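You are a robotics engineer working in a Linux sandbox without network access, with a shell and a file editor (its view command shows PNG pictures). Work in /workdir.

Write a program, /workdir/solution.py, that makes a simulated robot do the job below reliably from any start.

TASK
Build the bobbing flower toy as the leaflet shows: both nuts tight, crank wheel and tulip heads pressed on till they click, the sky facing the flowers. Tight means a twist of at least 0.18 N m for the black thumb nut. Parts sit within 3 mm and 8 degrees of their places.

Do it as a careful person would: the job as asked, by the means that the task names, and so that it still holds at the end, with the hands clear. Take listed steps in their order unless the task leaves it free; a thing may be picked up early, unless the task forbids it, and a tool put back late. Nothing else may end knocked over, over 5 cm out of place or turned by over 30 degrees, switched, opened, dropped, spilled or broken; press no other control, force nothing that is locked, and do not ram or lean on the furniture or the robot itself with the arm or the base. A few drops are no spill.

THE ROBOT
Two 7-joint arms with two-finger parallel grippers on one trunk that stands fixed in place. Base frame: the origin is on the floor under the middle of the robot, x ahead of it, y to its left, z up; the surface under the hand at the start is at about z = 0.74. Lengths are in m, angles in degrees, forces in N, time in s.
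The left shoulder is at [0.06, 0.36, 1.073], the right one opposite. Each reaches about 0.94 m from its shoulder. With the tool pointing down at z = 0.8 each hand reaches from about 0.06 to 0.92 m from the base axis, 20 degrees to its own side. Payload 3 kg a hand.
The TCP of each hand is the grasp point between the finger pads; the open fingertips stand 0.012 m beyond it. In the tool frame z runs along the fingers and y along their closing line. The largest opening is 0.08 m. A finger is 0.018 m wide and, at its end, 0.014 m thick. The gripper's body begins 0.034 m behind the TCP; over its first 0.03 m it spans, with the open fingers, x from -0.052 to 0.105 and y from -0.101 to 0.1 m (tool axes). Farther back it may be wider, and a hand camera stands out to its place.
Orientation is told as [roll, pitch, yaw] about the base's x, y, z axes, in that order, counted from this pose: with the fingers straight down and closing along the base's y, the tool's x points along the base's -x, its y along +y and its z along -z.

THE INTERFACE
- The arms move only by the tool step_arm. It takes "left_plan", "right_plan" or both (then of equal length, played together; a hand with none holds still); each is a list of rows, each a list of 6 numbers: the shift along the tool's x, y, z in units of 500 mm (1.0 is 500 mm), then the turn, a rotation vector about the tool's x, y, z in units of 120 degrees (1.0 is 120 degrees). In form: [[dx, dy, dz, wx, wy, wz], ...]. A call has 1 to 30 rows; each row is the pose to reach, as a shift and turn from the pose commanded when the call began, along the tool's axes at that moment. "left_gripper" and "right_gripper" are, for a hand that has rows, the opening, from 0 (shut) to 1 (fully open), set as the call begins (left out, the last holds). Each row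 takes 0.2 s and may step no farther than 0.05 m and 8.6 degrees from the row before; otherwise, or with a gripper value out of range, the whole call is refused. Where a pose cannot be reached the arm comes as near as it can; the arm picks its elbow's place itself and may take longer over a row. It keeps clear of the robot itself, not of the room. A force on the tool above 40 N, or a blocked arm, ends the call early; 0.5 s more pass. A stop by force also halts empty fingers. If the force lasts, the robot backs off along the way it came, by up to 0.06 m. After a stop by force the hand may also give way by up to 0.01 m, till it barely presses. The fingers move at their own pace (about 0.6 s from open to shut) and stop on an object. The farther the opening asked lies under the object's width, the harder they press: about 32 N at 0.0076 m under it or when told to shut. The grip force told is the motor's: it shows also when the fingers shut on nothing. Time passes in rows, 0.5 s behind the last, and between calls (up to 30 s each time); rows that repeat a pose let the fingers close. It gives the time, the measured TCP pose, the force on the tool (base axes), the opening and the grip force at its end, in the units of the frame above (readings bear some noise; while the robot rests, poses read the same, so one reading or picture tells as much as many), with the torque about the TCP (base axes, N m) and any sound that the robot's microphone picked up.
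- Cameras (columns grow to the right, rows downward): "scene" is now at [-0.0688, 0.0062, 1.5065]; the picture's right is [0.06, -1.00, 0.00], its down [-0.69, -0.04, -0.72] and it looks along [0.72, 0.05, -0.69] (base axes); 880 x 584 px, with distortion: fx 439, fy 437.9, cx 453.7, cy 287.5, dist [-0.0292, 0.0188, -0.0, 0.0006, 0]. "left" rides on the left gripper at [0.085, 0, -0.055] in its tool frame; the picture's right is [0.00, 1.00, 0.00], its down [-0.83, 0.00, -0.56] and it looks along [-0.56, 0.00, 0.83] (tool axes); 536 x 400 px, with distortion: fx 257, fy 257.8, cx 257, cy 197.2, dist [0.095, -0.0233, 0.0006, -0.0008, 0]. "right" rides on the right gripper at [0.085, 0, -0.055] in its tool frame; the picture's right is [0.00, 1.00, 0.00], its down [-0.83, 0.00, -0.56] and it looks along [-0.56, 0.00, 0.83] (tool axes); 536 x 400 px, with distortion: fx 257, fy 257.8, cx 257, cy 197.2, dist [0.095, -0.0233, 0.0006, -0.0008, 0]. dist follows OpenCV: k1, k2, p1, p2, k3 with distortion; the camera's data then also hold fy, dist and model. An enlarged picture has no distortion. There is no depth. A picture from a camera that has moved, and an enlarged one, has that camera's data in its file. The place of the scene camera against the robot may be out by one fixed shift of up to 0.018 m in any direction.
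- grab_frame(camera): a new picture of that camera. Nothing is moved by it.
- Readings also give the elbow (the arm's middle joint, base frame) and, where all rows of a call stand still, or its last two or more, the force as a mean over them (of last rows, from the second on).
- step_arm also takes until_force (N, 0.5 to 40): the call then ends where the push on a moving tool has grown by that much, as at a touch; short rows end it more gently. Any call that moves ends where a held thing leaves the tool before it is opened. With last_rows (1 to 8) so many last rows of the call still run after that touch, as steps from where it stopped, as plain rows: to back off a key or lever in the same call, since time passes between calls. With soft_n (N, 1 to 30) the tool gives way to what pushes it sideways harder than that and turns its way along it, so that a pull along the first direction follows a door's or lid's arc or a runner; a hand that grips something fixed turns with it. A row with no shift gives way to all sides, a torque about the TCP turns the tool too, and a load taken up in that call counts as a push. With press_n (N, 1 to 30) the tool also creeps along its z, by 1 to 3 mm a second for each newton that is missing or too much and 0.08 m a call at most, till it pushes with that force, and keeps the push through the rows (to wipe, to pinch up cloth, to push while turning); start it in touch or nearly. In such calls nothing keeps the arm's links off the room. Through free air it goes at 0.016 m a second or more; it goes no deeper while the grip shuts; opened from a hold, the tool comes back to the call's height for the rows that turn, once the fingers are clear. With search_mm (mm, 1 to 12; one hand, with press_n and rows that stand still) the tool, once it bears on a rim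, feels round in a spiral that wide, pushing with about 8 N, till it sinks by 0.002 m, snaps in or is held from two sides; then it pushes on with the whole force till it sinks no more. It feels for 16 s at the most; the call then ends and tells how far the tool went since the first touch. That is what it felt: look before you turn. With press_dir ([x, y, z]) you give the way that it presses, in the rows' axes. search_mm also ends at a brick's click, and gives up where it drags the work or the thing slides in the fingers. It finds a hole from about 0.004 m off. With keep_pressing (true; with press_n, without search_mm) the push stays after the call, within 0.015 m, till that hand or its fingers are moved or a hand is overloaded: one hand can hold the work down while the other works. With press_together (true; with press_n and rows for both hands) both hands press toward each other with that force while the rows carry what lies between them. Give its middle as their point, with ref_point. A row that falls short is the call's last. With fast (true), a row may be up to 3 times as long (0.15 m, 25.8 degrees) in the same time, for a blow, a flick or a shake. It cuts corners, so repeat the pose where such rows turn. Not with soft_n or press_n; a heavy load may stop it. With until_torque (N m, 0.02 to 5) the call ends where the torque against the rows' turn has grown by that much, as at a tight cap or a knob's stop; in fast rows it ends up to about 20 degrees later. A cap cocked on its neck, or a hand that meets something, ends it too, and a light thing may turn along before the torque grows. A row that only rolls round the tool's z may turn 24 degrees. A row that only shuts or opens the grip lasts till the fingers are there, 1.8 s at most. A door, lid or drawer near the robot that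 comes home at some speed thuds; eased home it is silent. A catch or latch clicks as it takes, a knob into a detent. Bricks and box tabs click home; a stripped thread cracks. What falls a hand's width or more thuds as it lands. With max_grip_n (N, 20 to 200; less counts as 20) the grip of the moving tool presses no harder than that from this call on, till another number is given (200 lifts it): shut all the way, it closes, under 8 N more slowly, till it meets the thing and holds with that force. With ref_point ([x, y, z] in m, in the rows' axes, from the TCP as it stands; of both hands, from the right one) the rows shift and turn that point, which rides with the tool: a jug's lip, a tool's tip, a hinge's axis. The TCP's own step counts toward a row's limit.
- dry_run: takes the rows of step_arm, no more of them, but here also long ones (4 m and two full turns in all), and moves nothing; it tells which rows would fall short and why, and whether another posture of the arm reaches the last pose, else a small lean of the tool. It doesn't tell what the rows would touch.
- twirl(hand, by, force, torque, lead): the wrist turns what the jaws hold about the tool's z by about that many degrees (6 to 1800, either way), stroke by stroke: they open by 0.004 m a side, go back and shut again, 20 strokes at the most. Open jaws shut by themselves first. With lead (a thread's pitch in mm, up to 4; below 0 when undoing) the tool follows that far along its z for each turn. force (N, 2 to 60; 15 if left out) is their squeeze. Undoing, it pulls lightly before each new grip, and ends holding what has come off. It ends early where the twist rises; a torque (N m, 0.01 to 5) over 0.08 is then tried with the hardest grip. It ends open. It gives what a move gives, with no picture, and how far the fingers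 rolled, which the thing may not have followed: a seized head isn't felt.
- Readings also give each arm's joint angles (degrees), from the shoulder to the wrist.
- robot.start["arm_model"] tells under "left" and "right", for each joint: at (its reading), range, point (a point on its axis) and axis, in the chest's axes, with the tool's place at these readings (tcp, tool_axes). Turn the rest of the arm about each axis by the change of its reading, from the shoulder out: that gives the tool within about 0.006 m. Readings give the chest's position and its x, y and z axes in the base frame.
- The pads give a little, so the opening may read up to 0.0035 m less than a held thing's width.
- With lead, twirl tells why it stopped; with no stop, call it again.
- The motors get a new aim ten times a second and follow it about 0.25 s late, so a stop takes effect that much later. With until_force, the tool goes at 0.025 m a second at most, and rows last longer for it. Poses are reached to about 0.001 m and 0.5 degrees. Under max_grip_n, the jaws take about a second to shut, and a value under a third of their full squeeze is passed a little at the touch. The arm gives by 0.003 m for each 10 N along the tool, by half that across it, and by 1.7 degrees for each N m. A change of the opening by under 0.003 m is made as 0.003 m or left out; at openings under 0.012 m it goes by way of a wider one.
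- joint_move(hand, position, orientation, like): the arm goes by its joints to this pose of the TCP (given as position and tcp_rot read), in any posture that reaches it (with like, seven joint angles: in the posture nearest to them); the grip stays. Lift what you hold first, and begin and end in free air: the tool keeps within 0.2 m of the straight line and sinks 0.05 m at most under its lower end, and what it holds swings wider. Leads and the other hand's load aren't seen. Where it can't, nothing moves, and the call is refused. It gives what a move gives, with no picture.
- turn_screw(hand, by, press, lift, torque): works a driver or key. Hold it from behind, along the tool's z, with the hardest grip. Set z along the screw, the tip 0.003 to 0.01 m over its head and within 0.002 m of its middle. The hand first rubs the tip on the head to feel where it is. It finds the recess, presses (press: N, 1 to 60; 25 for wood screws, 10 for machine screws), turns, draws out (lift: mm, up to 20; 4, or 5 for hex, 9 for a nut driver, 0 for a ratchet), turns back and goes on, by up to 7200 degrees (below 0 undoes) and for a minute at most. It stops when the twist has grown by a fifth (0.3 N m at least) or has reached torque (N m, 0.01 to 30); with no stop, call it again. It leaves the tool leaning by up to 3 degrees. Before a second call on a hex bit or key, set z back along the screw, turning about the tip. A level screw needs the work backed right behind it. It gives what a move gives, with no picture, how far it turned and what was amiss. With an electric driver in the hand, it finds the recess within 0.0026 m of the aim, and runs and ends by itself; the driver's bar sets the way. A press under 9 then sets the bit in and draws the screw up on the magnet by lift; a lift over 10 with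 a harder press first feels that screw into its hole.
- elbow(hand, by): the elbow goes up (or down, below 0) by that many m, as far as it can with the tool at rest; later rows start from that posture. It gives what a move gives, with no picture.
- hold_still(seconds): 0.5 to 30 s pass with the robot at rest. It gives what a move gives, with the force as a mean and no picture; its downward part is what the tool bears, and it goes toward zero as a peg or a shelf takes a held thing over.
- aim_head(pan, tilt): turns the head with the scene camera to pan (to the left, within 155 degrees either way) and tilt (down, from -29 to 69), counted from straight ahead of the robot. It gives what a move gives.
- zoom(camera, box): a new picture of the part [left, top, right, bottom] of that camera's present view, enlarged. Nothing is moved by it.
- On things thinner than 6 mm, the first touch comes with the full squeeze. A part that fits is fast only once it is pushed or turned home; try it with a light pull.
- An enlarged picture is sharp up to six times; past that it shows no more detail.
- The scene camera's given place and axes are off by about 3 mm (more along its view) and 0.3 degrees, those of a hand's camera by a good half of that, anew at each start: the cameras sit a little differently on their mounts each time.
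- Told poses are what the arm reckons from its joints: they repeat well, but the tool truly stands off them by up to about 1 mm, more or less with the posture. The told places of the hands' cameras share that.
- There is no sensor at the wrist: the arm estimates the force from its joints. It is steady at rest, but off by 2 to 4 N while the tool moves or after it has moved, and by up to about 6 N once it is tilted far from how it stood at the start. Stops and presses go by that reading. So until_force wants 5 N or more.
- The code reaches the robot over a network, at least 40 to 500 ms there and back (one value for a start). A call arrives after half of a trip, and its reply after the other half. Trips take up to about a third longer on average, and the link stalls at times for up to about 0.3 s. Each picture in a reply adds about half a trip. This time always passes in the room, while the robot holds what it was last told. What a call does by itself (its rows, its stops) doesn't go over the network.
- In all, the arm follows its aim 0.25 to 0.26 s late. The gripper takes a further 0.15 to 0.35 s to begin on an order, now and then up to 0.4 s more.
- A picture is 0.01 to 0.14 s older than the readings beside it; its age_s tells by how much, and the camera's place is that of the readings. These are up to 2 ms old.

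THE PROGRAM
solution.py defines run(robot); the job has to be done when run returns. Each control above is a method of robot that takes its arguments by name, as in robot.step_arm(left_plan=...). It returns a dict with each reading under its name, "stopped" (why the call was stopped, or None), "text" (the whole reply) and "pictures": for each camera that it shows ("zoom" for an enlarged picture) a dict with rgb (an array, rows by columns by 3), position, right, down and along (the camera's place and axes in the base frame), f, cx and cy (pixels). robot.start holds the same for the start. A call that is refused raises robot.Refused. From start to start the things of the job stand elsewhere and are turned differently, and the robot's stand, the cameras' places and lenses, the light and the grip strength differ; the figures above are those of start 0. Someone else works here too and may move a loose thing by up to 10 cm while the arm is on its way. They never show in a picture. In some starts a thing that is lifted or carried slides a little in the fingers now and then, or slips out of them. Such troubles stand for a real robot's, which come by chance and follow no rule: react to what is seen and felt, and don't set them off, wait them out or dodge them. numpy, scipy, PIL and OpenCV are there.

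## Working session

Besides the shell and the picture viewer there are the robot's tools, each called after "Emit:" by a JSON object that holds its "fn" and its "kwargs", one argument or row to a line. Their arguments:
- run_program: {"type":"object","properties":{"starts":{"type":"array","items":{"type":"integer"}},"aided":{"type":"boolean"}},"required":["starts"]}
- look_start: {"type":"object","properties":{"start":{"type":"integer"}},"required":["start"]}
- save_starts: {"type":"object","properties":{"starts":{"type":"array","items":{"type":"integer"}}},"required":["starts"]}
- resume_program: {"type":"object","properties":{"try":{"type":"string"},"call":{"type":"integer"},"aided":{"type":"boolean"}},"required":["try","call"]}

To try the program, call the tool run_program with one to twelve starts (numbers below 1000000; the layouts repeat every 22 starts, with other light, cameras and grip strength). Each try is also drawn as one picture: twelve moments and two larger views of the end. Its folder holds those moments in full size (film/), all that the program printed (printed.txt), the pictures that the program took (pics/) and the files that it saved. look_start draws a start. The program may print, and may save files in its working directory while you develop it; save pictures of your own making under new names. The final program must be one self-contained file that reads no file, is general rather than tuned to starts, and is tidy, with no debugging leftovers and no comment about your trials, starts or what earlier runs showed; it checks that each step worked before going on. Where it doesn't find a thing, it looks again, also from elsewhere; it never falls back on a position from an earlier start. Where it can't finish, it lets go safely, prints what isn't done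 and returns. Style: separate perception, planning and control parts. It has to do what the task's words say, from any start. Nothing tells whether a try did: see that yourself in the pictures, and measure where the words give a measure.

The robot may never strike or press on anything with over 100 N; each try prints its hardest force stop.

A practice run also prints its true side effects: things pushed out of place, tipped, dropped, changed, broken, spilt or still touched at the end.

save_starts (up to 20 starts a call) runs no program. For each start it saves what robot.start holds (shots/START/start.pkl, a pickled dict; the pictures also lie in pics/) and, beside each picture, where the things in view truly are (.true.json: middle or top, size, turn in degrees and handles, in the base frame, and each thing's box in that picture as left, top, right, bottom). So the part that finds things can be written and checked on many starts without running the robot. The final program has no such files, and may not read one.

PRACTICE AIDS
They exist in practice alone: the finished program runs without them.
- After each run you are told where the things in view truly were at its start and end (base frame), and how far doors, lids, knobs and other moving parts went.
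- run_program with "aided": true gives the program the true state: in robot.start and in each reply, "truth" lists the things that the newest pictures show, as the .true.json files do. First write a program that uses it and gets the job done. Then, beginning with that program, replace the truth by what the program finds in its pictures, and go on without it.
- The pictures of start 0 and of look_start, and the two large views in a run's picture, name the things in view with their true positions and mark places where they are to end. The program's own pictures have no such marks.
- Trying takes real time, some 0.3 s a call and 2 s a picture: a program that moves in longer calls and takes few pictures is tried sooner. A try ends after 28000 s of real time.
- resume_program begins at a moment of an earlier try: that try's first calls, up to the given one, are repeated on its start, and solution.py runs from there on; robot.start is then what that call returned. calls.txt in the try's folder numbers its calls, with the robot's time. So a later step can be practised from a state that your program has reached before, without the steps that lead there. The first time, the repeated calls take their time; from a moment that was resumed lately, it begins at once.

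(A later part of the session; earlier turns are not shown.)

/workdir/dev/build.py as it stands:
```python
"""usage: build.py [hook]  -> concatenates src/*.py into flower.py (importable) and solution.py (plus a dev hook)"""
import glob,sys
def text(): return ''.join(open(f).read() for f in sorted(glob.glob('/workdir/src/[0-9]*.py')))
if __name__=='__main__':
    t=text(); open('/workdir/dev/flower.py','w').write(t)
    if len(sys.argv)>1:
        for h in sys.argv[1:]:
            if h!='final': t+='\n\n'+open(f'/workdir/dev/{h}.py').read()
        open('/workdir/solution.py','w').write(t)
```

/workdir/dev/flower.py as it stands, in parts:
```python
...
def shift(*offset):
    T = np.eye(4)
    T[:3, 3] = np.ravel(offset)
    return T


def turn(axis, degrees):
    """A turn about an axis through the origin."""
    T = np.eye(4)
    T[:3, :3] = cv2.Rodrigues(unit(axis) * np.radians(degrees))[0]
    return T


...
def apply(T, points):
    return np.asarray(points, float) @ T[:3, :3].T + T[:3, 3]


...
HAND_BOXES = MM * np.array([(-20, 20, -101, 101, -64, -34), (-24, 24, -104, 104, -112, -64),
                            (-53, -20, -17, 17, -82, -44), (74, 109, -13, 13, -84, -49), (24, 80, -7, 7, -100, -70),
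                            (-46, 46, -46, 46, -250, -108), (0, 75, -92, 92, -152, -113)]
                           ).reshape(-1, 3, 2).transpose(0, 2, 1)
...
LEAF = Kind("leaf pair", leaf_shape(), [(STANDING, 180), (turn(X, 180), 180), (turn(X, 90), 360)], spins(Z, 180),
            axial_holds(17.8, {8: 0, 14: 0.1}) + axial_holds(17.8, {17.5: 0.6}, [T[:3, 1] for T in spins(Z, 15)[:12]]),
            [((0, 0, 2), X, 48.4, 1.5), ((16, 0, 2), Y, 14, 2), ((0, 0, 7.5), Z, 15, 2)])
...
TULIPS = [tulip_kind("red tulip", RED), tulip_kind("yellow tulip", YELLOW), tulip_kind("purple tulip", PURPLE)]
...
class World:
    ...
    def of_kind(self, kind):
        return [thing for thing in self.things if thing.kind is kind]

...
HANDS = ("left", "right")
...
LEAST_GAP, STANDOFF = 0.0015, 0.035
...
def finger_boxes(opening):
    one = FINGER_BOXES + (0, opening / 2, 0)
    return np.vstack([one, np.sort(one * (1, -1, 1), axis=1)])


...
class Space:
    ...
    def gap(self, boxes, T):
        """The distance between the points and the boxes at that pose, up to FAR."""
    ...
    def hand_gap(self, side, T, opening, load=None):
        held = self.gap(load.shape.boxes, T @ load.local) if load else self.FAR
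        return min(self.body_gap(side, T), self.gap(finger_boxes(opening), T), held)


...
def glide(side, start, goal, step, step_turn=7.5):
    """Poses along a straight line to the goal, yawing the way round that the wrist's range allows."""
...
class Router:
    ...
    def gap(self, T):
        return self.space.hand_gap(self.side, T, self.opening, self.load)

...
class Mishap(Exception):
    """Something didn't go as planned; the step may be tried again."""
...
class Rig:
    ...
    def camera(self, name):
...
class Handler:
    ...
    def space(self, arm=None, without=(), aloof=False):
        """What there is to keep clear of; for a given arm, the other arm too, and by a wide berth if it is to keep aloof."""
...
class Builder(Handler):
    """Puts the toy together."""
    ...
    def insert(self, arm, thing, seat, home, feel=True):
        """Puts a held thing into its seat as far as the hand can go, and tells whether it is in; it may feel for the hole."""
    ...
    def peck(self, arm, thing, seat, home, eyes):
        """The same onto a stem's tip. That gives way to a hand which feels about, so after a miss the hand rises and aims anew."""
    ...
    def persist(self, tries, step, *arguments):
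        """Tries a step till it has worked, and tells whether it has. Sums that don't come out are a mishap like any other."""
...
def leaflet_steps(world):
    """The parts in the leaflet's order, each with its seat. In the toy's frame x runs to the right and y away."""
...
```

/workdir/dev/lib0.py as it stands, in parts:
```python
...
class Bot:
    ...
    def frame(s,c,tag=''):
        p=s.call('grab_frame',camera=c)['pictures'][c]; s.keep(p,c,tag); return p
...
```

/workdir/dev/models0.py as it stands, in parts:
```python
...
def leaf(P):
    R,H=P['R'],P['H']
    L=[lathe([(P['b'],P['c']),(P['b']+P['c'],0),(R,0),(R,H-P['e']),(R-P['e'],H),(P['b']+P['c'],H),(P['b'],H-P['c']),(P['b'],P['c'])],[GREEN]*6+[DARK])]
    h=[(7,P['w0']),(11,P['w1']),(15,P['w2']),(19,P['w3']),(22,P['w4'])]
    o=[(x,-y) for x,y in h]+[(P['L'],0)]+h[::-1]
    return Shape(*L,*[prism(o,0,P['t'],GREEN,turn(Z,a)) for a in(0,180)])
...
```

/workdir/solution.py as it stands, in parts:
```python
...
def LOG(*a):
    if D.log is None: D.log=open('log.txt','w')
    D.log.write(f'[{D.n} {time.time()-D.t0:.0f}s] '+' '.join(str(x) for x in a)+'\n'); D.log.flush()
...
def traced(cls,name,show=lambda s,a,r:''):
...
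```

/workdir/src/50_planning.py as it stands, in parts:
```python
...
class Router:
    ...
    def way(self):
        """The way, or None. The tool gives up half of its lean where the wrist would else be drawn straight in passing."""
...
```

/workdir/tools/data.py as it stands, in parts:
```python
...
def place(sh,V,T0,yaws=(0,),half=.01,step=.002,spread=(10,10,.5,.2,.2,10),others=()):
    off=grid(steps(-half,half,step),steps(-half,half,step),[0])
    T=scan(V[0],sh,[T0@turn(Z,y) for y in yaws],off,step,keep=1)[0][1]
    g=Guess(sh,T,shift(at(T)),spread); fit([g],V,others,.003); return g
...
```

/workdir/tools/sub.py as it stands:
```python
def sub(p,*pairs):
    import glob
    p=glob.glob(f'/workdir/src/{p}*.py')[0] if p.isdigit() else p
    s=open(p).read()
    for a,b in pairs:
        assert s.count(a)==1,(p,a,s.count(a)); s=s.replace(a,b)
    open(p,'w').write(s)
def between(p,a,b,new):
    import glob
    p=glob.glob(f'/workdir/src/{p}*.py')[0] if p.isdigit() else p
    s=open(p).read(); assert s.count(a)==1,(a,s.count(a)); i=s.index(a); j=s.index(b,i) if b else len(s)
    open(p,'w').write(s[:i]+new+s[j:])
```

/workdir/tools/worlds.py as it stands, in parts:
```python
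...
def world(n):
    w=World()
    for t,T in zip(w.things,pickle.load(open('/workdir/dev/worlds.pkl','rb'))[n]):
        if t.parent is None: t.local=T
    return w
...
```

```bash
cd /workdir; cat src/70_job.py
```

```text
# ======================================================================================================
# The job
# ======================================================================================================

PARKED = {"left": tool_pose((0.40, 0.55, 1.0), -25), "right": tool_pose((0.40, -0.55, 1.0), 25)}
WAITING = {"left": tool_pose((0.62, 0.42, 0.97), -25), "right": tool_pose((0.62, -0.42, 0.97), 25)}
PARKED_JOINTS = [-22, -25, -8, 152, -4, 53, -51]
HOVER = 0.005
PATIENCE = 4800.0   # after so many seconds no further attempt is begun


def ball(centre, radius):
    return centre + radius * np.vstack([np.eye(3), -np.eye(3)])


def corners_of(things, margin=0.008):
    return np.vstack([ball(corner, margin) for thing in things for corner in apply(thing.pose, thing.shape.corners)])


def nearly_at(thing, pose):
    return norm(apply(pose, thing.shape.corners) - apply(thing.pose, thing.shape.corners)) < 0.03


class Handler:
    """Finds things, takes them, carries them and puts them down.

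    upset:     something has gone wrong, and the hands and the table have yet to be seen to.
    stuck:     at this step, there has been no way for the part before.
    failures:  for each failed attempt at this step, the tool poses that it led to."""

    def __init__(self, robot):
        self.rig, self.world = Rig(robot), World()
        self.arms, self.upset, self.stuck, self.aims, self.failures = self.rig.arms, False, False, [], []

    # ---- Getting about

    def space(self, arm=None, without=(), aloof=False):
        """What there is to keep clear of; for a given arm, the other arm too, and by a wide berth if it is to keep aloof."""
        clouds = self.world.clouds([*without, arm and arm.load])
        if arm:
            clouds.append(arm_cloud(arm.other.side, arm.other.pose))
        if aloof:
            clouds.append(forearm_reserve(arm.other.side, arm.other.pose, arm.other.elbow))
        return Space(clouds, sum(self.failures[1:], []))

    def travel(self, arm, goal, opening=None, tolerance=0.012):
        """Takes a hand to a pose by a clear way."""
        space, hand = self.space(arm), (arm.opening if opening is None else opening, arm.load)
        stretches = (route(arm.side, arm.pose, goal, self.space(arm, aloof=True), *hand)
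                     or route(arm.side, arm.pose, goal, space, *hand))
        if stretches is None and space.hand_gap(arm.side, arm.pose, *hand) < 0.02:
            arm.line(way_out(arm.side, arm.pose, space, arm.opening, arm.load), 0.005, until_force=12)
            stretches = route(arm.side, arm.pose, goal, space, *hand)
        if stretches is None:
            raise Hindrance(f"there is no clear way for the {arm.side} hand")
        poses = [T for stretch in stretches for T in stretch + stretch[-1:]]
        arm.run(poses + poses[-1:] * 2, opening)
        if norm(at(arm.pose) - at(goal)) > tolerance:
            raise Hindrance(f"the {arm.side} hand fell short of its goal")

    def untwist(self, arm):
        """Draws a hand back from the things on the table, and brings its arm round by the joints."""
        clear = arm.line(shift(min(0.5 - arm.pose[0, 3], 0), 0, 0.05) @ arm.pose, 0.008, until_force=12)
        for y in (arm.pose[1, 3], SHOULDERS[arm.side][1]):
            if clear and arm.twisted:
                arm.unwind(tool_pose((0.53, y, 1.08), MIDDLE_ROLL[arm.side]), PARKED_JOINTS)

    def retire(self, arm):
        """Takes a hand out of the way, and brings its elbow up again, as that wanders from move to move.

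        A hand with a load stays over the table."""
        place = WAITING[arm.side] if arm.load else PARKED[arm.side]
        if arm.twisted:
            self.untwist(arm)
        if norm(at(arm.pose) - at(place)) > 0.02:
            self.travel(arm, place, None if arm.load else WIDE_OPEN, 0.15)
        for _ in range(0 if arm.load else 3):
            if abs(arm.joints - PARKED_JOINTS).max() > 25 and not arm.unwind(PARKED[arm.side], PARKED_JOINTS):
                arm.raise_elbow()

    def park(self, *arms):
        """Retires hands. Where the arms hinder each other, the upper hand rises, and then both go as they can."""
        try:
            for arm in arms:
                self.retire(arm)
        except Hindrance:
            upper, lower = sorted(self.arms.values(), key=lambda arm: -arm.pose[2, 3])
            if not upper.engaged and upper.pose[2, 3] < 1.2:
                upper.line(within_reach(upper.side, shift(0, 0, min(1.24 - upper.pose[2, 3], 0.1)) @ upper.pose), 0.02)
            for arm in (upper, lower):
                with contextlib.suppress(Hindrance):
                    if not arm.engaged:
                        self.retire(arm)
            for arm in arms:
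                self.retire(arm)

    def recover(self):
        """Backs the hands out of wherever they were working, and looks at everything anew."""
        for arm in sorted(self.arms.values(), key=lambda arm: arm.load is None):
            if arm.engaged and arm.load:
                station = arm.engaged.station
                if arm.line(shift(station.way * station.length) @ arm.pose, 0.004, until_force=15):
                    arm.engaged = None
            if arm.engaged:
                self.withdraw(arm)
            if arm.load:
                arm.raise_elbow()
        self.survey()
        self.park(*[arm for arm in self.arms.values() if arm.twisted])
        self.upset = False
        for arm in self.arms.values():
            if arm.load and arm.load.doubts > 2 and arm.load.kind.steady:
                self.lay_down(arm)
            elif arm.load and arm.load.doubts > 1:
                self.park(arm)

    # ---- Looking

    def overview(self):
        (x, y), (dx, dy) = WORK_AREA
        return self.rig.look("scene", np.vstack([grid((x - dx, x + dx), (y - dy, y + dy), [TABLE]), (x + dx, y, TABLE + 0.25)]))

    def calibrate_hand(self, arm):
        """Finds how a hand's camera sits, from its own fingers seen against the table."""
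        for x, y in ((0.52, 0.33), (0.48, 0.25), (0.56, 0.4)):
            T = tool_pose((x, y * np.sign(SHOULDERS[arm.side][1]), 1.02), lean=-12)
            arm.run(glide(arm.side, arm.pose, T, 0.04) + [T] * 4, WIDE_OPEN)
            view = self.rig.look(arm.side, apply(arm.pose, grid((-0.02, 0.02), (-0.06, 0.06), [0])))
            error = mount_error(view, arm.fingers)
            if error is not None:
                self.rig.sensors[arm.side].error = error @ arm.pose[:3, :3]
                arm.run(glide(arm.side, arm.pose, PARKED[arm.side], 0.04))
                return
        raise Mishap(f"the {arm.side} camera doesn't show its fingers")

    def calibrate_head(self):
        """Finds how the head's camera sits, from the toy's base as a hand's camera sees it."""
        base, arm = self.world.base, self.arms["right"]
        if not find(self.world, base, [self.overview()]):
            raise Mishap("the base isn't in sight")
        head = self.rig.look("scene", corners_of([base], 0.02), 0.015)
        rough, views = base.pose, []
        for yaw in (0, 70):
            T = shift(base.middle[0], base.middle[1], 1.0) @ turn(Z, yaw) @ shift(-0.14, 0, 0) @ DOWN
            self.travel(arm, within_reach(arm.side, T))
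            views.append(self.rig.look(arm.side, corners_of([base], 0.03)))
        self.park(arm)
        if not track(self.world, base, views, spread=(10, 10, 1, 0.2, 0.2, 10)):
            raise Mishap("the base isn't in sight")
        self.rig.sensors["scene"].error += at(base.pose) - at(rough)
        head.origin = head.origin + at(base.pose) - at(rough)
        fixed = Guess(base.shape, base.pose, base.pose, np.zeros(6))
        fit([fixed], [head])
        self.rig.sensors["scene"].error += fixed.camera_shifts["scene"]

    def survey(self):
        """Brings the place of everything on the table up to date, as the head sees it."""
        self.park(*[arm for arm in self.arms.values() if not arm.load])
        world, views = self.world, [self.overview()]
        missing = [root for root in world.things if root.parent is None
                   and (not root.known or (in_sight(world, root, views[0]) and not track(world, root, views)))]
        for root in missing:
            if root.kind.holds:
                root.forget()
        for root in missing:
            find(world, root, views)

    def look_about(self, area):
        """Pictures of an area from above and from several sides, the hands' first."""
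        (x, y), half = area
        points, views = grid((x - half[0], x + half[0]), (y - half[1], y + half[1]), (TABLE, TABLE + 0.1)), []
        for side, yaw, dip in (("right", 65, 52), ("right", 140, 68), ("left", -65, 52), ("left", -140, 68)):
            arm = self.arms[side]
            T = within_reach(side, looking(np.array([x, y, TABLE + 0.02]), yaw, dip, 0.42))
            if not arm.other.load and route(side, arm.pose, T, self.space(arm), WIDE_OPEN):
                self.park(arm.other)
                self.travel(arm, T, WIDE_OPEN, 0.05)
                views.append(self.rig.look(side, points, 0.001))
        self.park(*self.arms.values())
        return views + [self.rig.look("scene", points, 0.002)]

    def locate(self, root, likely=()):
        """Makes sure of a thing that is lost or hasn't been found: searches the table piece by piece from near by."""
        if root.known and not root.lost:
            return
        likely = [*likely, root.pose] if root.known else likely
        hints = [np.clip(point[:2], (0.6, -0.48), (0.85, 0.48)) for point in (root.middle if root.known else None, root.last_seen)
                 if point is not None]
        spots = grid((0.63, 0.83), (-0.12, 0.12, -0.36, 0.36))
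        root.forget()
        searched, best = [], None
        for spot in hints + sorted(spots, key=lambda spot: norm(spot - hints[-1]) if hints else 0):
            if all(norm(spot - other) > 0.06 for other in searched):
                searched.append(spot)
                area = (spot, (0.14, 0.14))
                near = [T for T in likely if norm(at(T)[:2] - spot) < 0.15]
                best = better(best, search_anyhow(self.world, root, self.look_about(area), area, near), 0)
                if trusted(best) and best.support > 0.72 - 0.03 * len(searched):
                    break
        if not settle_fallen(self.world, root, best):
            raise Mishap(f"the {root.kind.name} can't be found")

    def sight(self, thing, arm):
        """Corrects a standing thing's pose with a hand's camera. If it can't be made out between the fingers, their grip will tell."""
        world, root = self.world, thing.root
        views = [self.rig.look(arm.side, corners_of([thing], 0.012 if thing is root else 0.025))]
        if arm.engaged and not in_sight(world, thing, views[0]):
            return
        stem = next((part for part in world.moving_parts() if part.kind in STEMS and thing.rides_on(part)), None)
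        if stem:
            track_stem(world, stem, views)
        elif not track(world, root, views) and not arm.engaged:
            if root.kind.holds:
                root.forget()
            raise Mishap(f"the {root.kind.name} isn't where it was")
        if thing not in (root, stem):
            guess = refit(world, thing, views, SEATED if root is world.base else (1, 1, 0.3, 2, 2, 2))
            if trusted(guess):
                thing.pose = guess.pose
            elif not arm.engaged:
                thing.forget()
                raise Mishap(f"the {thing.kind.name} isn't where it was")

    def sight_load(self, arm):
        """Looks how a load lies in the fingers; with the head too, if the hand's own camera leaves a doubt."""
        world, thing = self.world, arm.load
        views = [self.rig.look(arm.side, corners_of([thing], 0.015))]
        if not track_held(world, thing, arm.pose, views, convincing):
            track_held(world, thing, arm.pose, views + [self.rig.look("scene", corners_of([thing], 0.04), 0.0025)])

    def eyes_on(self, arm, scope, things):
        """The cameras to watch a hand's work with: its own, and the head's or the other hand's, brought to the side."""
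        helper, first = arm.other, self.rig.camera(arm.side).origin
        shapes = [(thing.shape, thing.pose) for thing in things]
        others = self.world.placed(things) + arm.links
        by_head = 0.6 * view_worth(self.rig.camera("scene").origin, scope, first, shapes, others + helper.links)
        if not helper.engaged:
            space = self.space(helper, aloof=True)
            for worth, T in lookouts(helper.side, scope, first, shapes, others, space)[:3]:
                if worth > max(by_head, 0.1) and route(helper.side, helper.pose, T, space, WIDE_OPEN):
                    self.aims.append(T)
                    self.travel(helper, T, WIDE_OPEN, np.inf)
                    return [arm.side, helper.side]
        return [arm.side, "scene"] if by_head > 0.1 else [arm.side]

    # ---- Taking and letting go

    def stopovers(self, thing, usual, space):
        """Where a part may be put down on its way: as it usually rests, or else anyhow."""
        kind, racks = thing.kind, self.world.racks
        if kind is FENCE and not usual and thing.parent not in racks:
            return perches(kind, racks[1::2], space)
        return resting_places(kind, kind.rests[:kind.steady if usual or not kind.steady else None], space)

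    def plan(self, thing, goals):
        """The first carry of a chain that brings a thing to one of the goals, or None.

        If it can, it takes the usual grasps; and it puts the thing down on the way rather than stretch an arm to the utmost."""
        kind, space = thing.kind, self.space(without=[thing])
        holding = thing.parent.holding if isinstance(thing.parent, Arm) else None
        for usual in (True, False):
            last_resort = None
            for direct in (True, False):
                layers = [[first_station(thing, space)], *([] if direct else [self.stopovers(thing, usual, space)]), goals]
                chain = plan_carries(kind, grasps(kind.holds) if usual else all_grasps(kind), layers, space, holding)
                if chain and all(overreach(grip.side, grip.tool) < 0.001 for grips in chain for grip in grips if grip):
                    return chain[0]
                last_resort = last_resort or chain
            if last_resort:
                return last_resort[0]
        return None

    def reach_for(self, thing, grip):
        """Brings the open fingers round a thing."""
        arm, believed, self.aims = self.arms[grip.side], thing.pose, [grip.tool]

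        def tool():
            return thing.kind.like(thing.pose, believed) @ inverse(believed) @ grip.tool

        if not arm.other.engaged:
            self.park(arm.other)
        if abs(arm.joints[2]) > 45:
            self.park(arm)
        self.travel(arm, shift(grip.back) @ grip.tool, grip.opening)
        self.sight(thing, arm)
        if norm(at(tool()) - at(grip.tool)) > 0.015:
< truncated lines 289-455 >
                return
            if not self.give_room(thing):
                self.rake(thing)
            thing.forget()

    def unblock(self, thing, seat):
        """Moves the toy or the part, as there is no way for the part to its seat."""
        toy_first, self.stuck = self.stuck or thing.parent in self.world.racks, True
        if not (toy_first and self.shunt(lambda: self.plan(thing, seat.stations()))):
            self.rescue(thing)


class Seat:
    """A part's place: its pose on its host, the way out of it and how deep the part goes in (mm).

    mouth:  where the two first meet, in the part's frame.
    spin:   if the part may be turned anyhow about its x axis, the step in which that is tried.
    sinks:  how much farther the part may go in by itself.
    bites:  how far out the part stands when it begins to need screwing or pressing.
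    drops:  from how high the part may be let fall where the hand can't take it all the way.
    pause:  how far in front of the seat the part waits to be measured.
    watch:  how far above the mouth, and how far around, the cameras watch it.
    hands:  which of them may put it in.
    firmest: the hardest push (N) that it is given at the first attempt; a harder one might wedge it."""

    def __init__(self, host, local, depth, mouth=((0, 0, 0),), way=Z, spin=360, square=False, sinks=0, bites=0, drops=(0,),
                 pause=8, watch=(0, 48), hands=HANDS, firmest=30):
        self.host, self.local, self.local_way, self.spin, self.square = host, local, way, spin, square
        self.hands, self.firmest = hands, firmest
        self.depth, self.mouth, self.sinks, self.bites, self.drops, self.pause, self.watch = (
            np.array(size) * MM for size in (depth, mouth, sinks, bites, drops, pause, watch))

    @property
    def pose(self):
        return self.host.pose @ self.local

    @property
    def way(self):
        return self.pose[:3, :3] @ self.local_way

    @property
    def entrance(self):
        return apply(self.pose, self.mouth) + self.way * self.depth

    @property
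    def scope(self):
        return self.entrance.mean(axis=0) + self.way * self.watch[0], self.watch[1]

    def stations(self):
        return [Station(shift(self.way * drop) @ self.pose @ T, self.way, self.depth - drop + self.pause, drop / self.depth * 2,
                        self.square, drop, hands=self.hands) for T in spins(X, self.spin) for drop in self.drops]

    def nearest(self, thing):
        """The seated pose that comes nearest to how the thing stands."""
        pose = thing.kind.like(self.pose, thing.pose)
        return pose @ turn(X, heading((pose[:3, :3].T @ thing.pose[:3, 1])[1:]) * (self.spin < 360))

    def misfit(self, thing):
        """How far the thing stands out of the seat, beside it (m) and askew (degrees); leaves are turned later."""
        seated = self.nearest(thing)
        off = thing.middle - apply(seated, thing.shape.middle)
        out = off @ self.way
        askew = turn_vector(inverse(seated) @ thing.pose)[:2 if thing.kind is LEAF else 3]
        return max(out, min(0, out + self.sinks)), norm(off - out * self.way), norm(askew)

    def holds(self, thing):
        out, beside, askew = self.misfit(thing)
        return out < 0.003 and beside < 0.004 and askew < 7


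class Builder(Handler):
    """Puts the toy together."""

    def measure(self, arm, thing, seat, eyes):
        """Measures a held thing and its seat together, with two cameras or, if the second is no help, with the hand's own."""
        (centre, radius), fingers = seat.scope, ball(at(arm.pose), 0.015)
        points = np.vstack([*[ball(point, 0.03) for point in seat.entrance], ball(centre, radius - 0.018), fingers])
        views = [self.rig.look(name, points, 0.0003 if name == arm.side else 0.0025) for name in eyes]
        if not any(track_at_seat(self.world, thing, arm.pose, seat.host, seat.entrance.mean(axis=0), views[:count])
                   for count in range(len(views), 0, -1)):
            raise Mishap(f"the {thing.kind.name} can't be made out at its place")

    def line_up(self, arm, thing, seat, eyes):
        """Brings a held thing just in front of its seat. Gives the tool pose at which it will be home."""
        for _ in range(3):
            self.measure(arm, thing, seat, eyes)
            if self.has_slid(thing, arm.engaged):
                raise Mishap(f"the {thing.kind.name} has slid in the fingers")
            home = seat.nearest(thing) @ inverse(thing.local)
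            hover = shift(seat.way * (seat.depth + HOVER)) @ home
            change = inverse(arm.pose) @ hover
            aside = norm(np.cross(at(hover) - at(arm.pose), seat.way))
            arm.line(hover, 0.004, until_force=8)
            if aside < 0.0035 and norm(turn_vector(change)) < 3:
                break
        return home

    def insert(self, arm, thing, seat, home, feel=True):
        """Puts a held thing into its seat as far as the hand can go, and tells whether it is in; it may feel for the hole."""
        short = arm.engaged.station.short + seat.bites

        def lacking():
            return (at(arm.pose) - at(home)) @ seat.way - short

        clicks = self.rig.clicks
        arm.line(shift(seat.way * (short - 0.001)) @ home, 0.0015, until_force=7)
        if feel and lacking() > 0.003 and arm.engaged.station.short < 0.008:
            arm.press(-seat.way, 9, search_mm=3)
        return lacking() <= 0.003 or self.rig.clicks > clicks

    def peck(self, arm, thing, seat, home, eyes):
        """The same onto a stem's tip. That gives way to a hand which feels about, so after a miss the hand rises and aims anew."""
        for k in range(9):
            aim = shift(apply(turn(Z, 137 * k), X) * 0.0013 * (k > 1)) @ home
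            arm.line(shift(seat.way * (seat.depth + 0.002)) @ aim, 0.002, until_force=7)
            if self.insert(arm, thing, seat, aim, feel=False):
                return True
            arm.line(shift(seat.way * (seat.depth + HOVER)) @ aim, 0.003)
            home = self.line_up(arm, thing, seat, eyes)
        return False

    def release(self, arm, seat):
        """From here on the load counts as a part of the toy, so the hand won't draw it out again."""
        if arm.load:
            arm.load.attach(seat.host)
            arm.load = None

    def click_on(self, arm, thing, seat, clicks):
        """Presses a part on, no harder than it takes to hear one click more than so many."""
        for force in (12, 17, 22, 26, 30, 30):
            if self.rig.clicks == clicks:
                arm.press(-seat.way, min(force, seat.firmest + 2 * len(self.failures)), rows=8)
        arm.press(-seat.way, 1, rows=8)
        if self.rig.clicks == clicks:
            raise Mishap(f"the {thing.kind.name} doesn't click")

    def screw(self, arm, nut, seat):
        """Runs a nut down and tightens it; a weak grip may slip before the firmer twist is reached."""
        self.release(arm, seat)
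        if not any(arm.twirl(1200, 15, 0.12) for _ in range(4)):
            raise Mishap("the nut doesn't run down")
        nut.pose = seat.nearest(nut)
        if not any(arm.twirl(120, 60, torque) for torque in (0.27, 0.27, 0.27, 0.21)):
            raise Mishap("the nut doesn't get tight")

    def steady(self, arm):
        """Holds the toy by its deck."""
        base = self.world.base
        grips = self.grips_on(base, handholds(self.world, base), base.pose, arm)
        if not grips:
            raise Mishap("the toy can't be steadied")
        self.pinch(base, grips[0])

    def check(self, thing, seat, eyes):
        """Looks whether a thing that was let go sits in its seat."""
        world = self.world
        stems = [part for part in world.moving_parts() if part.kind in STEMS]
        views = [self.rig.look(name, corners_of([thing, *stems], 0.02), 0.0015) for name in eyes]
        track(world, world.base, views, [thing], TOY_PLAY, 0.015)
        for stem in stems:
            track_stem(world, stem, views)
        if seat.bites and thing.kind is not NUT:
            return
        spun = spins(Z, 15)[:3] if thing.kind is NUT else spins(X, 360 if seat.spin == 360 else 30)
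        poses = [shift(seat.way * out) @ thing.pose @ T for T in spun for out in (0, 0.006)]
        believed = thing.pose
        if not any(track_seated(world, thing, poses, views[:count]) for count in range(len(views), 0, -1)):
            thing.forget()
            raise Mishap(f"the {thing.kind.name} isn't in its place")
        if not seat.holds(thing):
            raise Mishap(f"the {thing.kind.name} doesn't sit right")
        thing.pose = believed if thing in stems else seat.nearest(thing)

    def regrip(self, thing, seat):
        """Takes hold again of a part that is on the toy but not yet fast."""
        here = Station(thing.pose, seat.way, 0.003, square=seat.square)
        chain = plan_carries(thing.kind, grasps(thing.kind.holds), [[here], [here]], self.space(without=[thing]))
        if not chain:
            raise Mishap(f"no hand can get hold of the {thing.kind.name}")
        return self.pinch(thing, chain[0][0])

    def install(self, thing, seat):
        """Puts a part in its seat, going on from wherever an earlier attempt has left it."""
        self.locate(thing.root, [seat.pose])
        out, beside, askew = seat.misfit(thing)
        begun = not isinstance(thing.parent, Arm) and out < seat.bites + 0.0025 and beside < 0.003 and askew < 7
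        if begun:
            thing.attach(seat.host)
            if not seat.bites:
                return
        clicks = self.rig.clicks
        arm = self.regrip(thing, seat) if begun else self.bring(thing, seat)
        eyes = self.eyes_on(arm, seat.scope, [thing, seat.host])
        home = None if begun else self.line_up(arm, thing, seat, eyes)
        if thing.kind is CRANK:
            self.steady(arm.other)
        if not (begun or (self.peck(arm, thing, seat, home, eyes) if thing.kind in TULIPS else self.insert(arm, thing, seat, home))):
            raise Mishap(f"the {thing.kind.name} doesn't go in")
        if thing.kind is NUT:
            self.screw(arm, thing, seat)
        elif seat.bites:
            self.click_on(arm, thing, seat, clicks)
        self.withdraw(arm, seat.host)
        if arm.other.engaged:
            self.withdraw(arm.other)
        thing.pose = seat.nearest(thing)
        self.check(thing, seat, eyes)
        self.park(arm.other)

    def straighten(self, leaf):
        """Turns a flower by its head till its leaves stand along the toy again; pressing the heads on spins them."""
        world, stem = self.world, leaf.parent
        for _ in range(3):
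            self.park(*self.arms.values())
            views = [self.rig.look("scene", corners_of([stem], 0.04), 0.002)]
            if not (track_stem(world, stem, views) and track_leaf(world, leaf, views)):
                raise Mishap("the leaves can't be made out")
            askew = heading((inverse(world.base.pose) @ LEAF.like(leaf.pose, world.base.pose))[:3, 0])
            if abs(askew) < 4:
                return
            height = at(next(part for part in world.group(stem) if part.kind in TULIPS).local)[2] / MM + 17
            self.slide(stem, stem.pose @ turn(Z, -askew), axial_holds(34, {height: 0}, [T[:3, 1] for T in spins(Z, 15)[:12]]), True)

    def make_room(self, thing, seat):
        """Slides the toy and the racks to where the hands can reach what comes next."""
        world = self.world
        base, (cradle, _, sky_rack, _) = world.base, world.racks
        toy = world.group_shape(base).cloud

        def goal(root, chooser, *arguments):
            return chooser(*arguments, self.space(without=world.group(root)))

        def slide(root, *choice):
            self.slide(root, goal(root, *choice), handholds(world, root))

        def rack_swings():
            swung = goal(sky_rack, swung_in, sky_rack, base.pose, toy)
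            return nearly_at(sky_rack, swung) or self.grips_on(sky_rack, handholds(world, sky_rack), swung)

        if thing.kind is NUT:
            slide(cradle, giving_way, cradle, cradle.home)
        if thing.kind is NUT or (thing.kind is WALL and len(world.group(base)) > 1):
            slide(base, building_site, base.pose)
        if thing.kind is FENCE and thing.parent is sky_rack and (rack_swings() or self.shunt(rack_swings)):
            slide(sky_rack, swung_in, sky_rack, base.pose, toy)
        if thing.kind in (TOADSTOOL, FENCE, SKY) and thing.parent in world.racks:
            slide(base, finishing_site, "right" if thing.kind is TOADSTOOL else "left", thing.kind,
                  first_station(thing, self.space()).pose, seat.local, base.pose, toy)

    def prepare(self):
        """Calibrates the cameras and finds the things on the table."""
        for arm in self.arms.values():
            self.calibrate_hand(arm)
        self.calibrate_head()
        self.survey()
        for rack in self.world.racks:
            self.locate(rack)

    def persist(self, tries, step, *arguments):
        """Tries a step till it has worked, and tells whether it has. Sums that don't come out are a mishap like any other."""
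        for _ in range(tries):
            try:
                if self.upset:
                    self.recover()
                step(*arguments)
                return True
            except Exception as mishap:
                print(f"Trouble: {mishap}.")
                self.failures.append(self.aims)
                self.upset, self.aims = True, []
                for arm in self.arms.values():
                    if arm.load:
                        arm.load.doubts += 1
        return False

    def add(self, thing, seat):
        """Does one step of the leaflet, and tells whether it is done."""
        self.failures, self.stuck = [], False
        self.persist(4, self.make_room, thing, seat)
        for _ in range(12):
            if self.rig.readings["time"] > PATIENCE or not self.persist(2, lambda: self.locate(thing.root, [seat.pose])):
                return False
            if self.persist(1, self.install, thing, seat):
                return True
        return False

    def put_away(self):
        """Lays down what the hands still hold, and takes them clear."""
        for arm in self.arms.values():
            if arm.load:
                self.lay_down(arm)
        self.park(*self.arms.values())

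    def build(self):
        """Builds the toy, and tells which parts aren't in place."""
        left = list(leaflet_steps(self.world))
        going = self.persist(3, self.prepare)
        while going and left:
            thing, seat = left[0]
            if thing.kind is TOADSTOOL:
                for leaf in self.world.of_kind(LEAF):
                    self.persist(3, self.straighten, leaf)
            going = self.add(thing, seat)
            left = left[going:]
        self.persist(3, self.put_away)
        return [thing.kind.name for thing, _ in left]
```

```bash
cd /workdir; cat src/80_steps.py
```

```text
def handholds(world, root):
    """Where the toy or a rack can be pinched, as it now stands, to slide it or to steady it."""
    riders = [thing for thing in world.group(root, [root]) if not thing.stray]
    if root is world.base and world.of_kind(DECK)[0] in riders:
        return [((x, 0, z), Y, 55.7, abs(x) / 200) for x in (-118, -105, -60, 0, 60, 105, 118) for z in (98, 102)]
    if root is world.base:
        walls = [wall.local[0, 3] / MM for wall in riders if wall.kind is WALL]
        return ([((x, 0, z), Y, 55.2, (z - 60) / 33) for x in walls for z in (60, 70, 80)]
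                + [((*stud, z), T[:3, 1], 6, 3 + z / 100) for stud in STUDS for z in (90, 100) for T in spins(Z, 30)[:6]])
    cradle, wall_rack, sky_rack, stem_rack = world.racks
    if root is cradle:
        return [((x, -12, 34), X, 10, 0) for x in (-82, 82)]
    if root is sky_rack:
        return [(apply(fence.local, point * MM) / MM, *rest) for fence in riders if fence.kind is FENCE
                for point, *rest in (picket_hold(-1, slant, 31) for slant in (27, 33))]
    return [((x, 0, 26), Y, 49.6, abs(x) / 100) for x in (-80, -46, 0, 46, 80) if root is stem_rack]


def leaflet_steps(world):
    """The parts in the leaflet's order, each with its seat. In the toy's frame x runs to the right and y away."""
    base = world.base
    (camshaft,), (deck,), (crank,), (toadstool,), (fence,), (sky,) = map(
        world.of_kind, (CAMSHAFT, DECK, CRANK, TOADSTOOL, FENCE, SKY))
    stems, tulips = ([world.of_kind(kind)[0] for kind in kinds] for kinds in (STEMS, TULIPS))
    for wall, x in zip(world.of_kind(WALL), (-115, 115)):
        yield wall, Seat(base, at_mm(x, 0, 6), 14, [(0, -20, 0), (0, 20, 0)])
    yield camshaft, Seat(base, at_mm(0, 0, 60), 38, [(-115, 0, -5), (115, 0, -5)], spin=15)
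    yield deck, Seat(base, at_mm(0, 0, 92), 25, [(*stud, 0) for stud in STUDS])
    for nut, stud in zip(world.of_kind(NUT), STUDS):
        yield nut, Seat(base, at_mm(*stud, 104), 13, square=True, bites=6.3)
    yield crank, Seat(base, at_mm(125, 0, 60), 15.5, way=X, spin=45, bites=3, hands=["right"])
    for k in (2, 0, 1):
        yield stems[k], Seat(base, at_mm(52 * (k - 1), 0, 81), 37, sinks=12)
    for k, leaf in zip((2, 0, 1), world.of_kind(LEAF)):
        yield leaf, Seat(stems[k], at_mm(0, 0, STEM_LENGTHS[k] - 44), 44, drops=(0, 10, 20, 28))
    for k in (2, 0, 1):
        yield tulips[k], Seat(stems[k], at_mm(0, 0, STEM_LENGTHS[k] - 11), 11, bites=5.5, firmest=17)
    yield toadstool, Seat(base, at_mm(-85, -48, 6), 14, drops=(0, 5), pause=20)
    yield fence, Seat(base, at_mm(30, -50, 6), 14, [(-30, 0, 0), (30, 0, 0)], drops=(0, 5))
    yield sky, Seat(base, SKY_SLOT, 14, [(-45, 0, 0), (45, 0, 0)], drops=(0, 5), pause=30, watch=(100, 140))


def run(robot):
    undone = Builder(robot).build()
    print(f"Not done: {', '.join(undone)}." if undone else "The toy is built.")
```

```bash
cd /workdir; cat > /tmp/e.py <<'EOF'
import sys; sys.path.insert(0,'/workdir/tools')
from sub import sub
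sub('70',
('''        if not (begun or (self.peck(arm, thing, seat, home, eyes) if thing.kind in TULIPS else self.insert(arm, thing, seat, home))):
            raise Mishap(f"the {thing.kind.name} doesn't go in")
''','''        if not begun:
            inside = self.peck(arm, thing, seat, home, eyes) if thing.kind in TULIPS else self.insert(arm, thing, seat, home)
            if not inside:
                raise Mishap(f"the {thing.kind.name} doesn't go in")
'''),
('''    mouth:  where the two first meet, in the part's frame.
    spin:   if the part may be turned anyhow about its x axis, the step in which that is tried.
    sinks:  how much farther the part may go in by itself.
    bites:  how far out the part stands when it begins to need screwing or pressing.
    drops:  from how high the part may be let fall where the hand can't take it all the way.
    pause:  how far in front of the seat the part waits to be measured.
    watch:  how far above the mouth, and how far around, the cameras watch it.
    hands:  which of them may put it in.
    firmest: the hardest push (N) that it is given at the first attempt; a harder one might wedge it."""
''','''    mouth:    where the two first meet, in the part's frame.
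    spin:     if the part may be turned anyhow about its x axis, the step in which that is tried.
    sinks:    how much farther the part may go in by itself.
    bites:    how far out the part stands when it begins to need screwing or pressing.
    drops:    from how high the part may be let fall where the hand can't take it all the way.
    pause:    how far in front of the seat the part waits to be measured.
    watch:    how far above the mouth, and how far around, the cameras watch it.
    hands:    which of them may put it in.
    firmest:  the hardest push (N) that it is given at the first attempt; a harder one might wedge it."""
'''),
('''        """Builds the toy, and tells which parts aren't in place."""
        left = list(leaflet_steps(self.world))
''','''        """Builds the toy, and tells what isn't done."""
        left, askew = list(leaflet_steps(self.world)), []
'''),
('''                for leaf in self.world.of_kind(LEAF):
                    self.persist(3, self.straighten, leaf)
''','''                askew = [leaf for leaf in self.world.of_kind(LEAF) if not self.persist(3, self.straighten, leaf)]
'''),
('''        return [thing.kind.name for thing, _ in left]''',
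'''        return [f"turning the {leaf.kind.name} straight" for leaf in askew] + [thing.kind.name for thing, _ in left]'''),
)
EOF
python /tmp/e.py; awk 'length>130{print FILENAME":"FNR": "length}' src/*.py; grep -n "^LEAF\|LEAF =" src/25*.py; grep -n "def raking" -A32 src/50_planning.py
```

```text
src/50_planning.py:103: 131
src/50_planning.py:219: 131
src/50_planning.py:281: 131
src/50_planning.py:379: 131
src/50_planning.py:622: 135
src/70_job.py:206: 135
src/70_job.py:567: 131
src/70_job.py:679: 132
68:LEAFLET = Kind("leaflet", leaflet_shape(), [(STANDING, 360)])
89:LEAF = Kind("leaf pair", leaf_shape(), [(STANDING, 180), (turn(X, 180), 180), (turn(X, 90), 360)], spins(Z, 180),
595:def raking(thing, space):
596-    """How shut fingers can push a part to a handier place: the hand, and the tool's poses before and after; or None."""
597-    points = apply(thing.pose, thing.shape.cloud)
598-    own, spots, middle = Space([points]), shadow(points, 0.1, 0.004), points.mean(axis=0)
599-    pushes = []
600-    for way in np.array(spins(Z, 15))[:, :3, 0]:
601-        lengths = steps(0.01, 0.1, 0.01)
602-        covered = spots + lengths[:, None, None] * way[:2]
603-        clear = np.minimum.accumulate(space.room(covered).min(axis=1)) >= min(space.room(spots).min(), 0.004)
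604-        costs = np.where(clear & (lengths > 0.025), handiness(covered, space) + lengths * 8, np.inf)
605-        pushes.append((costs.min() - handiness(spots, space), way, lengths[costs.argmin()]))
606-    tools = np.array([tool_pose((0, 0, TABLE), yaw, lean) for yaw in range(0, 360, 15) for lean in (0, 15, -15, 30, 45)])
607-    tools[:, 2, 3] += 0.002 - lowest(finger_boxes(0), tools)
608-    tips = tools[:, :3, 2] * 0.008
609-    for gain, way, length in sorted(pushes, key=lambda push: push[0]):
610-        line = abs(np.cross(points - middle, way)[:, 2]) < 0.012
611-        behind = middle + way * (((points[line] - middle) @ way).min() - 0.022)
612-        firsts = tools.copy()
613-        firsts[:, :2, 3] = behind[:2] - tips[:, :2]
614-        lasts = shift(way * (length + 0.01)) @ firsts
615-        costs = np.array([np.maximum(strain(side, firsts), strain(side, lasts)) for side in HANDS]) + space.aversion(firsts)
616-        costs[:, ~space.admits(firsts, np.zeros(len(firsts)))] = np.inf
617-        for hand, k in zip(*np.unravel_index(np.argsort(costs, axis=None), costs.shape)):
618-            if gain > 0 or np.isinf(costs[hand, k]):
619-                break
620-            down = [shift(0, 0, rise) @ firsts[k] for rise in (0, 0.015, 0.035)]
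621-            if (min(own.gap(np.vstack([HAND_BOXES, finger_boxes(0)]), T) for T in down) > LEAST_GAP
622-                    and all(space.hand_gap(HANDS[hand], T, 0) > 0.003 for T in down + glide(HANDS[hand], firsts[k], lasts[k], 0.015))):
623-                return HANDS[hand], firsts[k], lasts[k]
624-    return None
625-
626-
627-# ---- Sliding things within reach
```

```bash
cd /workdir; sed -n 285,460p src/70_job.py
```

```text
            self.park(arm)
        self.travel(arm, shift(grip.back) @ grip.tool, grip.opening)
        self.sight(thing, arm)
        if norm(at(tool()) - at(grip.tool)) > 0.015:
            raise Mishap(f"the {thing.kind.name} has been moved")
        arm.line(shift(grip.back * 0.8) @ tool(), settle=False)
        arm.engaged = grip
        arrived = arm.line(tool(), until_force=8)
        self.sight(thing, arm)
        if not arrived or norm(at(tool()) - at(arm.pose)) > 0.005:
            raise Mishap(f"the fingers didn't get round the {thing.kind.name}")
        if norm(at(tool()) - at(arm.pose)) > 0.001:
            arm.line(tool(), 0.002, until_force=8)
        return arm

    def pinch(self, thing, grip):
        arm = self.reach_for(thing, grip)
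        if not arm.grip(grip.width):
            raise Mishap(f"the fingers didn't close on the {thing.kind.name}")
        return arm

    def take(self, thing, grip):
        arm = self.pinch(thing, grip)
        thing.attach(arm, grip.station.pose if thing.kind is SKY else None)
        arm.load, arm.load_width = thing, arm.opening
        arm.line(shift(grip.station.way * grip.station.length) @ arm.pose, 0.006, settle=False)
        arm.engaged = None

    def withdraw(self, arm, parent=None):
        """Opens the fingers and backs away."""
        grip, arm.engaged = arm.engaged, None
        if arm.load:
            arm.load.attach(parent)
            arm.load = None
        arm.set_opening(grip.opening)
        arm.line(shift(grip.back) @ arm.pose, 0.008)

    def carry(self, grip):
        """Carries the load till it hangs in front of its station. False if it has slid in the fingers on the way."""
        arm, station, self.aims = self.arms[grip.side], grip.station, [grip.tool]
        self.travel(arm, standoff(grip, arm.load, self.space(arm)))
        self.sight_load(arm)
        if self.has_slid(arm.load, grip):
            return False
        arm.engaged = grip
        if not arm.line(shift(station.way * station.length) @ self.tool_for(arm.load, station.pose), until_force=8):
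            raise Mishap(f"the {arm.side} hand met something on its way")
        return True

    def tool_for(self, thing, pose):
        """The tool pose that puts a held thing at that pose or at the nearest of its twins."""
        return thing.kind.like(pose, thing.pose) @ inverse(thing.local)

    def has_slid(self, thing, grip):
        change = inverse(grip.tool) @ self.tool_for(thing, grip.station.pose)
        return norm(at(change)) > 0.005 or norm(turn_vector(change)) > (13 if thing.kind is LEAF else 7)

    def bring(self, thing, seat):
        """Fetches a thing, by way of the table where one carry won't do, till it hangs in front of its seat."""
        goals = seat.stations()
        for _ in range(8):
            carry = self.plan(thing, goals)
            if carry is None:
                self.unblock(thing, seat)
                raise Mishap(f"no hand can bring the {thing.kind.name} to its place as things stand")
            pick, place = carry
            if pick:
                self.take(thing, pick)
            if self.carry(place):
                if place.station in goals:
                    return thing.parent
                self.put_down(thing.parent)
        raise Mishap(f"the {thing.kind.name} doesn't get to its place")

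    def put_down(self, arm):
        thing, pose = arm.load, arm.engaged.station.pose
        arm.line(shift(0, 0, -0.002) @ self.tool_for(thing, pose), 0.0015, until_force=6)
        thing.pose = thing.kind.like(pose, thing.pose)
        self.withdraw(arm)

    # ---- Holding and sliding what stands on the table

    def grips_on(self, root, holds, goal, arm=None):
        """How a hand can hold a thing that stands by itself, where it is and at a goal; or None."""
        whole = Kind(root.kind.name, self.world.group_shape(root), [])
        hands = [arm.side] if arm else [side for side in HANDS if not self.arms[side].load]
        space = self.space(arm, self.world.group(root))
        chain = holds and plan_carries(whole, grasps(holds), [[Station(root.pose)], [Station(goal)]], space, hands=hands)
        return chain[0] if chain else None

    def slide(self, root, goal, holds, anyhow=False):
        """Moves a thing along the table with all that rides on it, unless it stands there nearly; tells whether it has."""
        if nearly_at(root, goal) and not anyhow:
            return False
        grips = self.grips_on(root, holds, goal)
        if not grips:
            raise Mishap(f"no hand can get hold of the {root.kind.name}")
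        motion = inverse(root.pose) @ goal
        arm = self.pinch(root, grips[0])
        start, goal, held = root.pose, root.pose @ motion, inverse(root.pose) @ arm.pose
        count = 1 + int(max(norm(at(goal) - at(start)) / 0.004, norm(turn_vector(inverse(start) @ goal)) / 1.5))
        arm.run([between(start, goal, min(k / count, 1)) @ held for k in range(1, count + 3)])
        root.pose, arm.engaged = goal, grips[1]
        self.withdraw(arm)
        self.sight(root, arm)
        return True

    def shunt(self, test):
        """Slides the toy to another site, at which a plan passes the test; tells whether there is one."""
        world, base = self.world, self.world.base
        start, holds = base.pose, handholds(world, base)
        for site in other_sites(start, self.space(without=world.group(base))):
            base.pose = site
            passed = test()
            base.pose = start
            if passed and self.grips_on(base, holds, site):
                return self.slide(base, site, holds)
        return False

    # ---- Dealing with parts that have fallen or slid

    def lay_down(self, arm):
        """Gets rid of a load on a free spot of the table, by touch. It will have to be found again."""
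        thing, space = arm.load, self.space(without=[arm.load])
        chain = plan_carries(thing.kind, NO_GRASPS, [[Station(thing.pose)], lowering_places(thing, space)], space, arm.holding)
        if not chain:
            raise Mishap(f"the {thing.kind.name} can't be laid down")
        grip = chain[0][1]
        self.travel(arm, shift(0, 0, 0.05) @ grip.tool)
        arm.engaged = grip
        arm.line(shift(0, 0, -0.002) @ grip.tool, 0.003, until_force=6)
        self.withdraw(arm)
        thing.forget()

    def give_room(self, thing):
        """Slides the toy away from a part that lies close beside it, or round if the part lies on it; tells whether it has."""
        world, base = self.world, self.world.base
        space, toy = self.space(without=[thing, *world.group(base)]), world.group_shape(base, [thing]).cloud
        if thing.stray:
            return self.slide(base, presenting(thing, base.pose, toy, space), handholds(world, base))
        close = room_around(base.shape, base.pose, apply(thing.pose, thing.shape.cloud)[:, :2]) < 0.06
        return close and self.slide(base, away_from(thing, base.pose, space), handholds(world, base))

    def rake(self, thing):
        """Pushes a part to a handier place with shut fingers."""
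        push = raking(thing, self.space(without=[thing]))
        if not push:
            raise Mishap(f"no hand gets at the {thing.kind.name}")
        side, first, last = push
        arm, self.aims = self.arms[side], [first]
        self.park(arm.other)
        arm.set_opening(0)
        self.travel(arm, shift(0, 0, 0.035) @ first)
        if arm.line(first, 0.003, until_force=8):
            thing.pose = last @ inverse(first) @ thing.pose
            arm.line(last, 0.004, until_force=12)
        arm.line(shift(0, 0, 0.035) @ arm.pose, 0.006)
        self.travel(arm, PARKED[side], tolerance=0.15)
        arm.set_opening(WIDE_OPEN)

    def rescue(self, thing):
        """Gets a part that is out of its rack to lie in the open."""
        for _ in range(0 if thing.parent in self.world.racks else 4):
            if not isinstance(thing.parent, Arm):
                self.locate(thing)
                grip, held = rescuing_grip(thing, self.space(without=[thing])) or (None, None)
                if grip:
                    self.take(thing, grip)
                    thing.attach(thing.parent, thing.parent.pose @ held)
            if isinstance(thing.parent, Arm):
                self.lay_down(thing.parent)
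                return
            if not self.give_room(thing):
                self.rake(thing)
            thing.forget()
```

```bash
cd /workdir; cat > /tmp/e.py <<'EOF'
import sys; sys.path.insert(0,'/workdir/tools')
from sub import sub
sub('50',
('''            if (min(own.gap(np.vstack([HAND_BOXES, finger_boxes(0)]), T) for T in down) > LEAST_GAP
                    and all(space.hand_gap(HANDS[hand], T, 0) > 0.003 for T in down + glide(HANDS[hand], firsts[k], lasts[k], 0.015))):
                return HANDS[hand], firsts[k], lasts[k]
''','''            along = glide(HANDS[hand], firsts[k], lasts[k], 0.015)
            if (min(own.gap(np.vstack([HAND_BOXES, finger_boxes(0)]), T) for T in down) > LEAST_GAP
                    and all(space.hand_gap(HANDS[hand], T, 0) > 0.003 for T in down + along)):
                return HANDS[hand], firsts[k], lasts[k]
'''))
sub('70',
('''        """Corrects a standing thing's pose with a hand's camera. If it can't be made out between the fingers, their grip will tell."""''',
 '''        """Corrects a standing thing's pose with a hand's camera. If the fingers round it hide it, their grip will tell."""'''))
EOF
python /tmp/e.py
cat > dev/bias.py <<'EOF'
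_line_up=Builder.line_up
def line_up(s,arm,thing,seat,eyes):
    home=_line_up(s,arm,thing,seat,eyes)
    if thing.kind in TULIPS and TULIPS.index(thing.kind)!=1:
        if not hasattr(thing,'bias'):
            rng=np.random.default_rng(int(abs(s.rig.readings['time'])*10)); thing.bias=apply(turn(Z,rng.uniform(0,360)),X)*(0.0016 if TULIPS.index(thing.kind)==0 else 0.0022)
        LOG('BIAS',thing.kind.name,(thing.bias*1000).round(1)); home=shift(thing.bias)@home
    return home
Builder.line_up=line_up
traced(Builder,'peck',lambda s,a,r:str(r))
EOF
python dev/build.py dbg full bias && python -c "
import ast;ast.parse(open('/workdir/solution.py').read())"; python -m pyflakes dev/flower.py 2>&1 | head; grep -n "TULIPS =" -A3 src/25*.py
```

```text
python3.13: No module named pyflakes
105:TULIPS = [tulip_kind("red tulip", RED), tulip_kind("yellow tulip", YELLOW), tulip_kind("purple tulip", PURPLE)]
106-
107-SKY_SLOT = at_mm(0, 52, 6)
108-FENCE_IN_RACK, SKY_RIGHTED = at_mm(0, -27.3, 8), at_mm(0, 28.8, 8) @ turn(X, 2.5)
```

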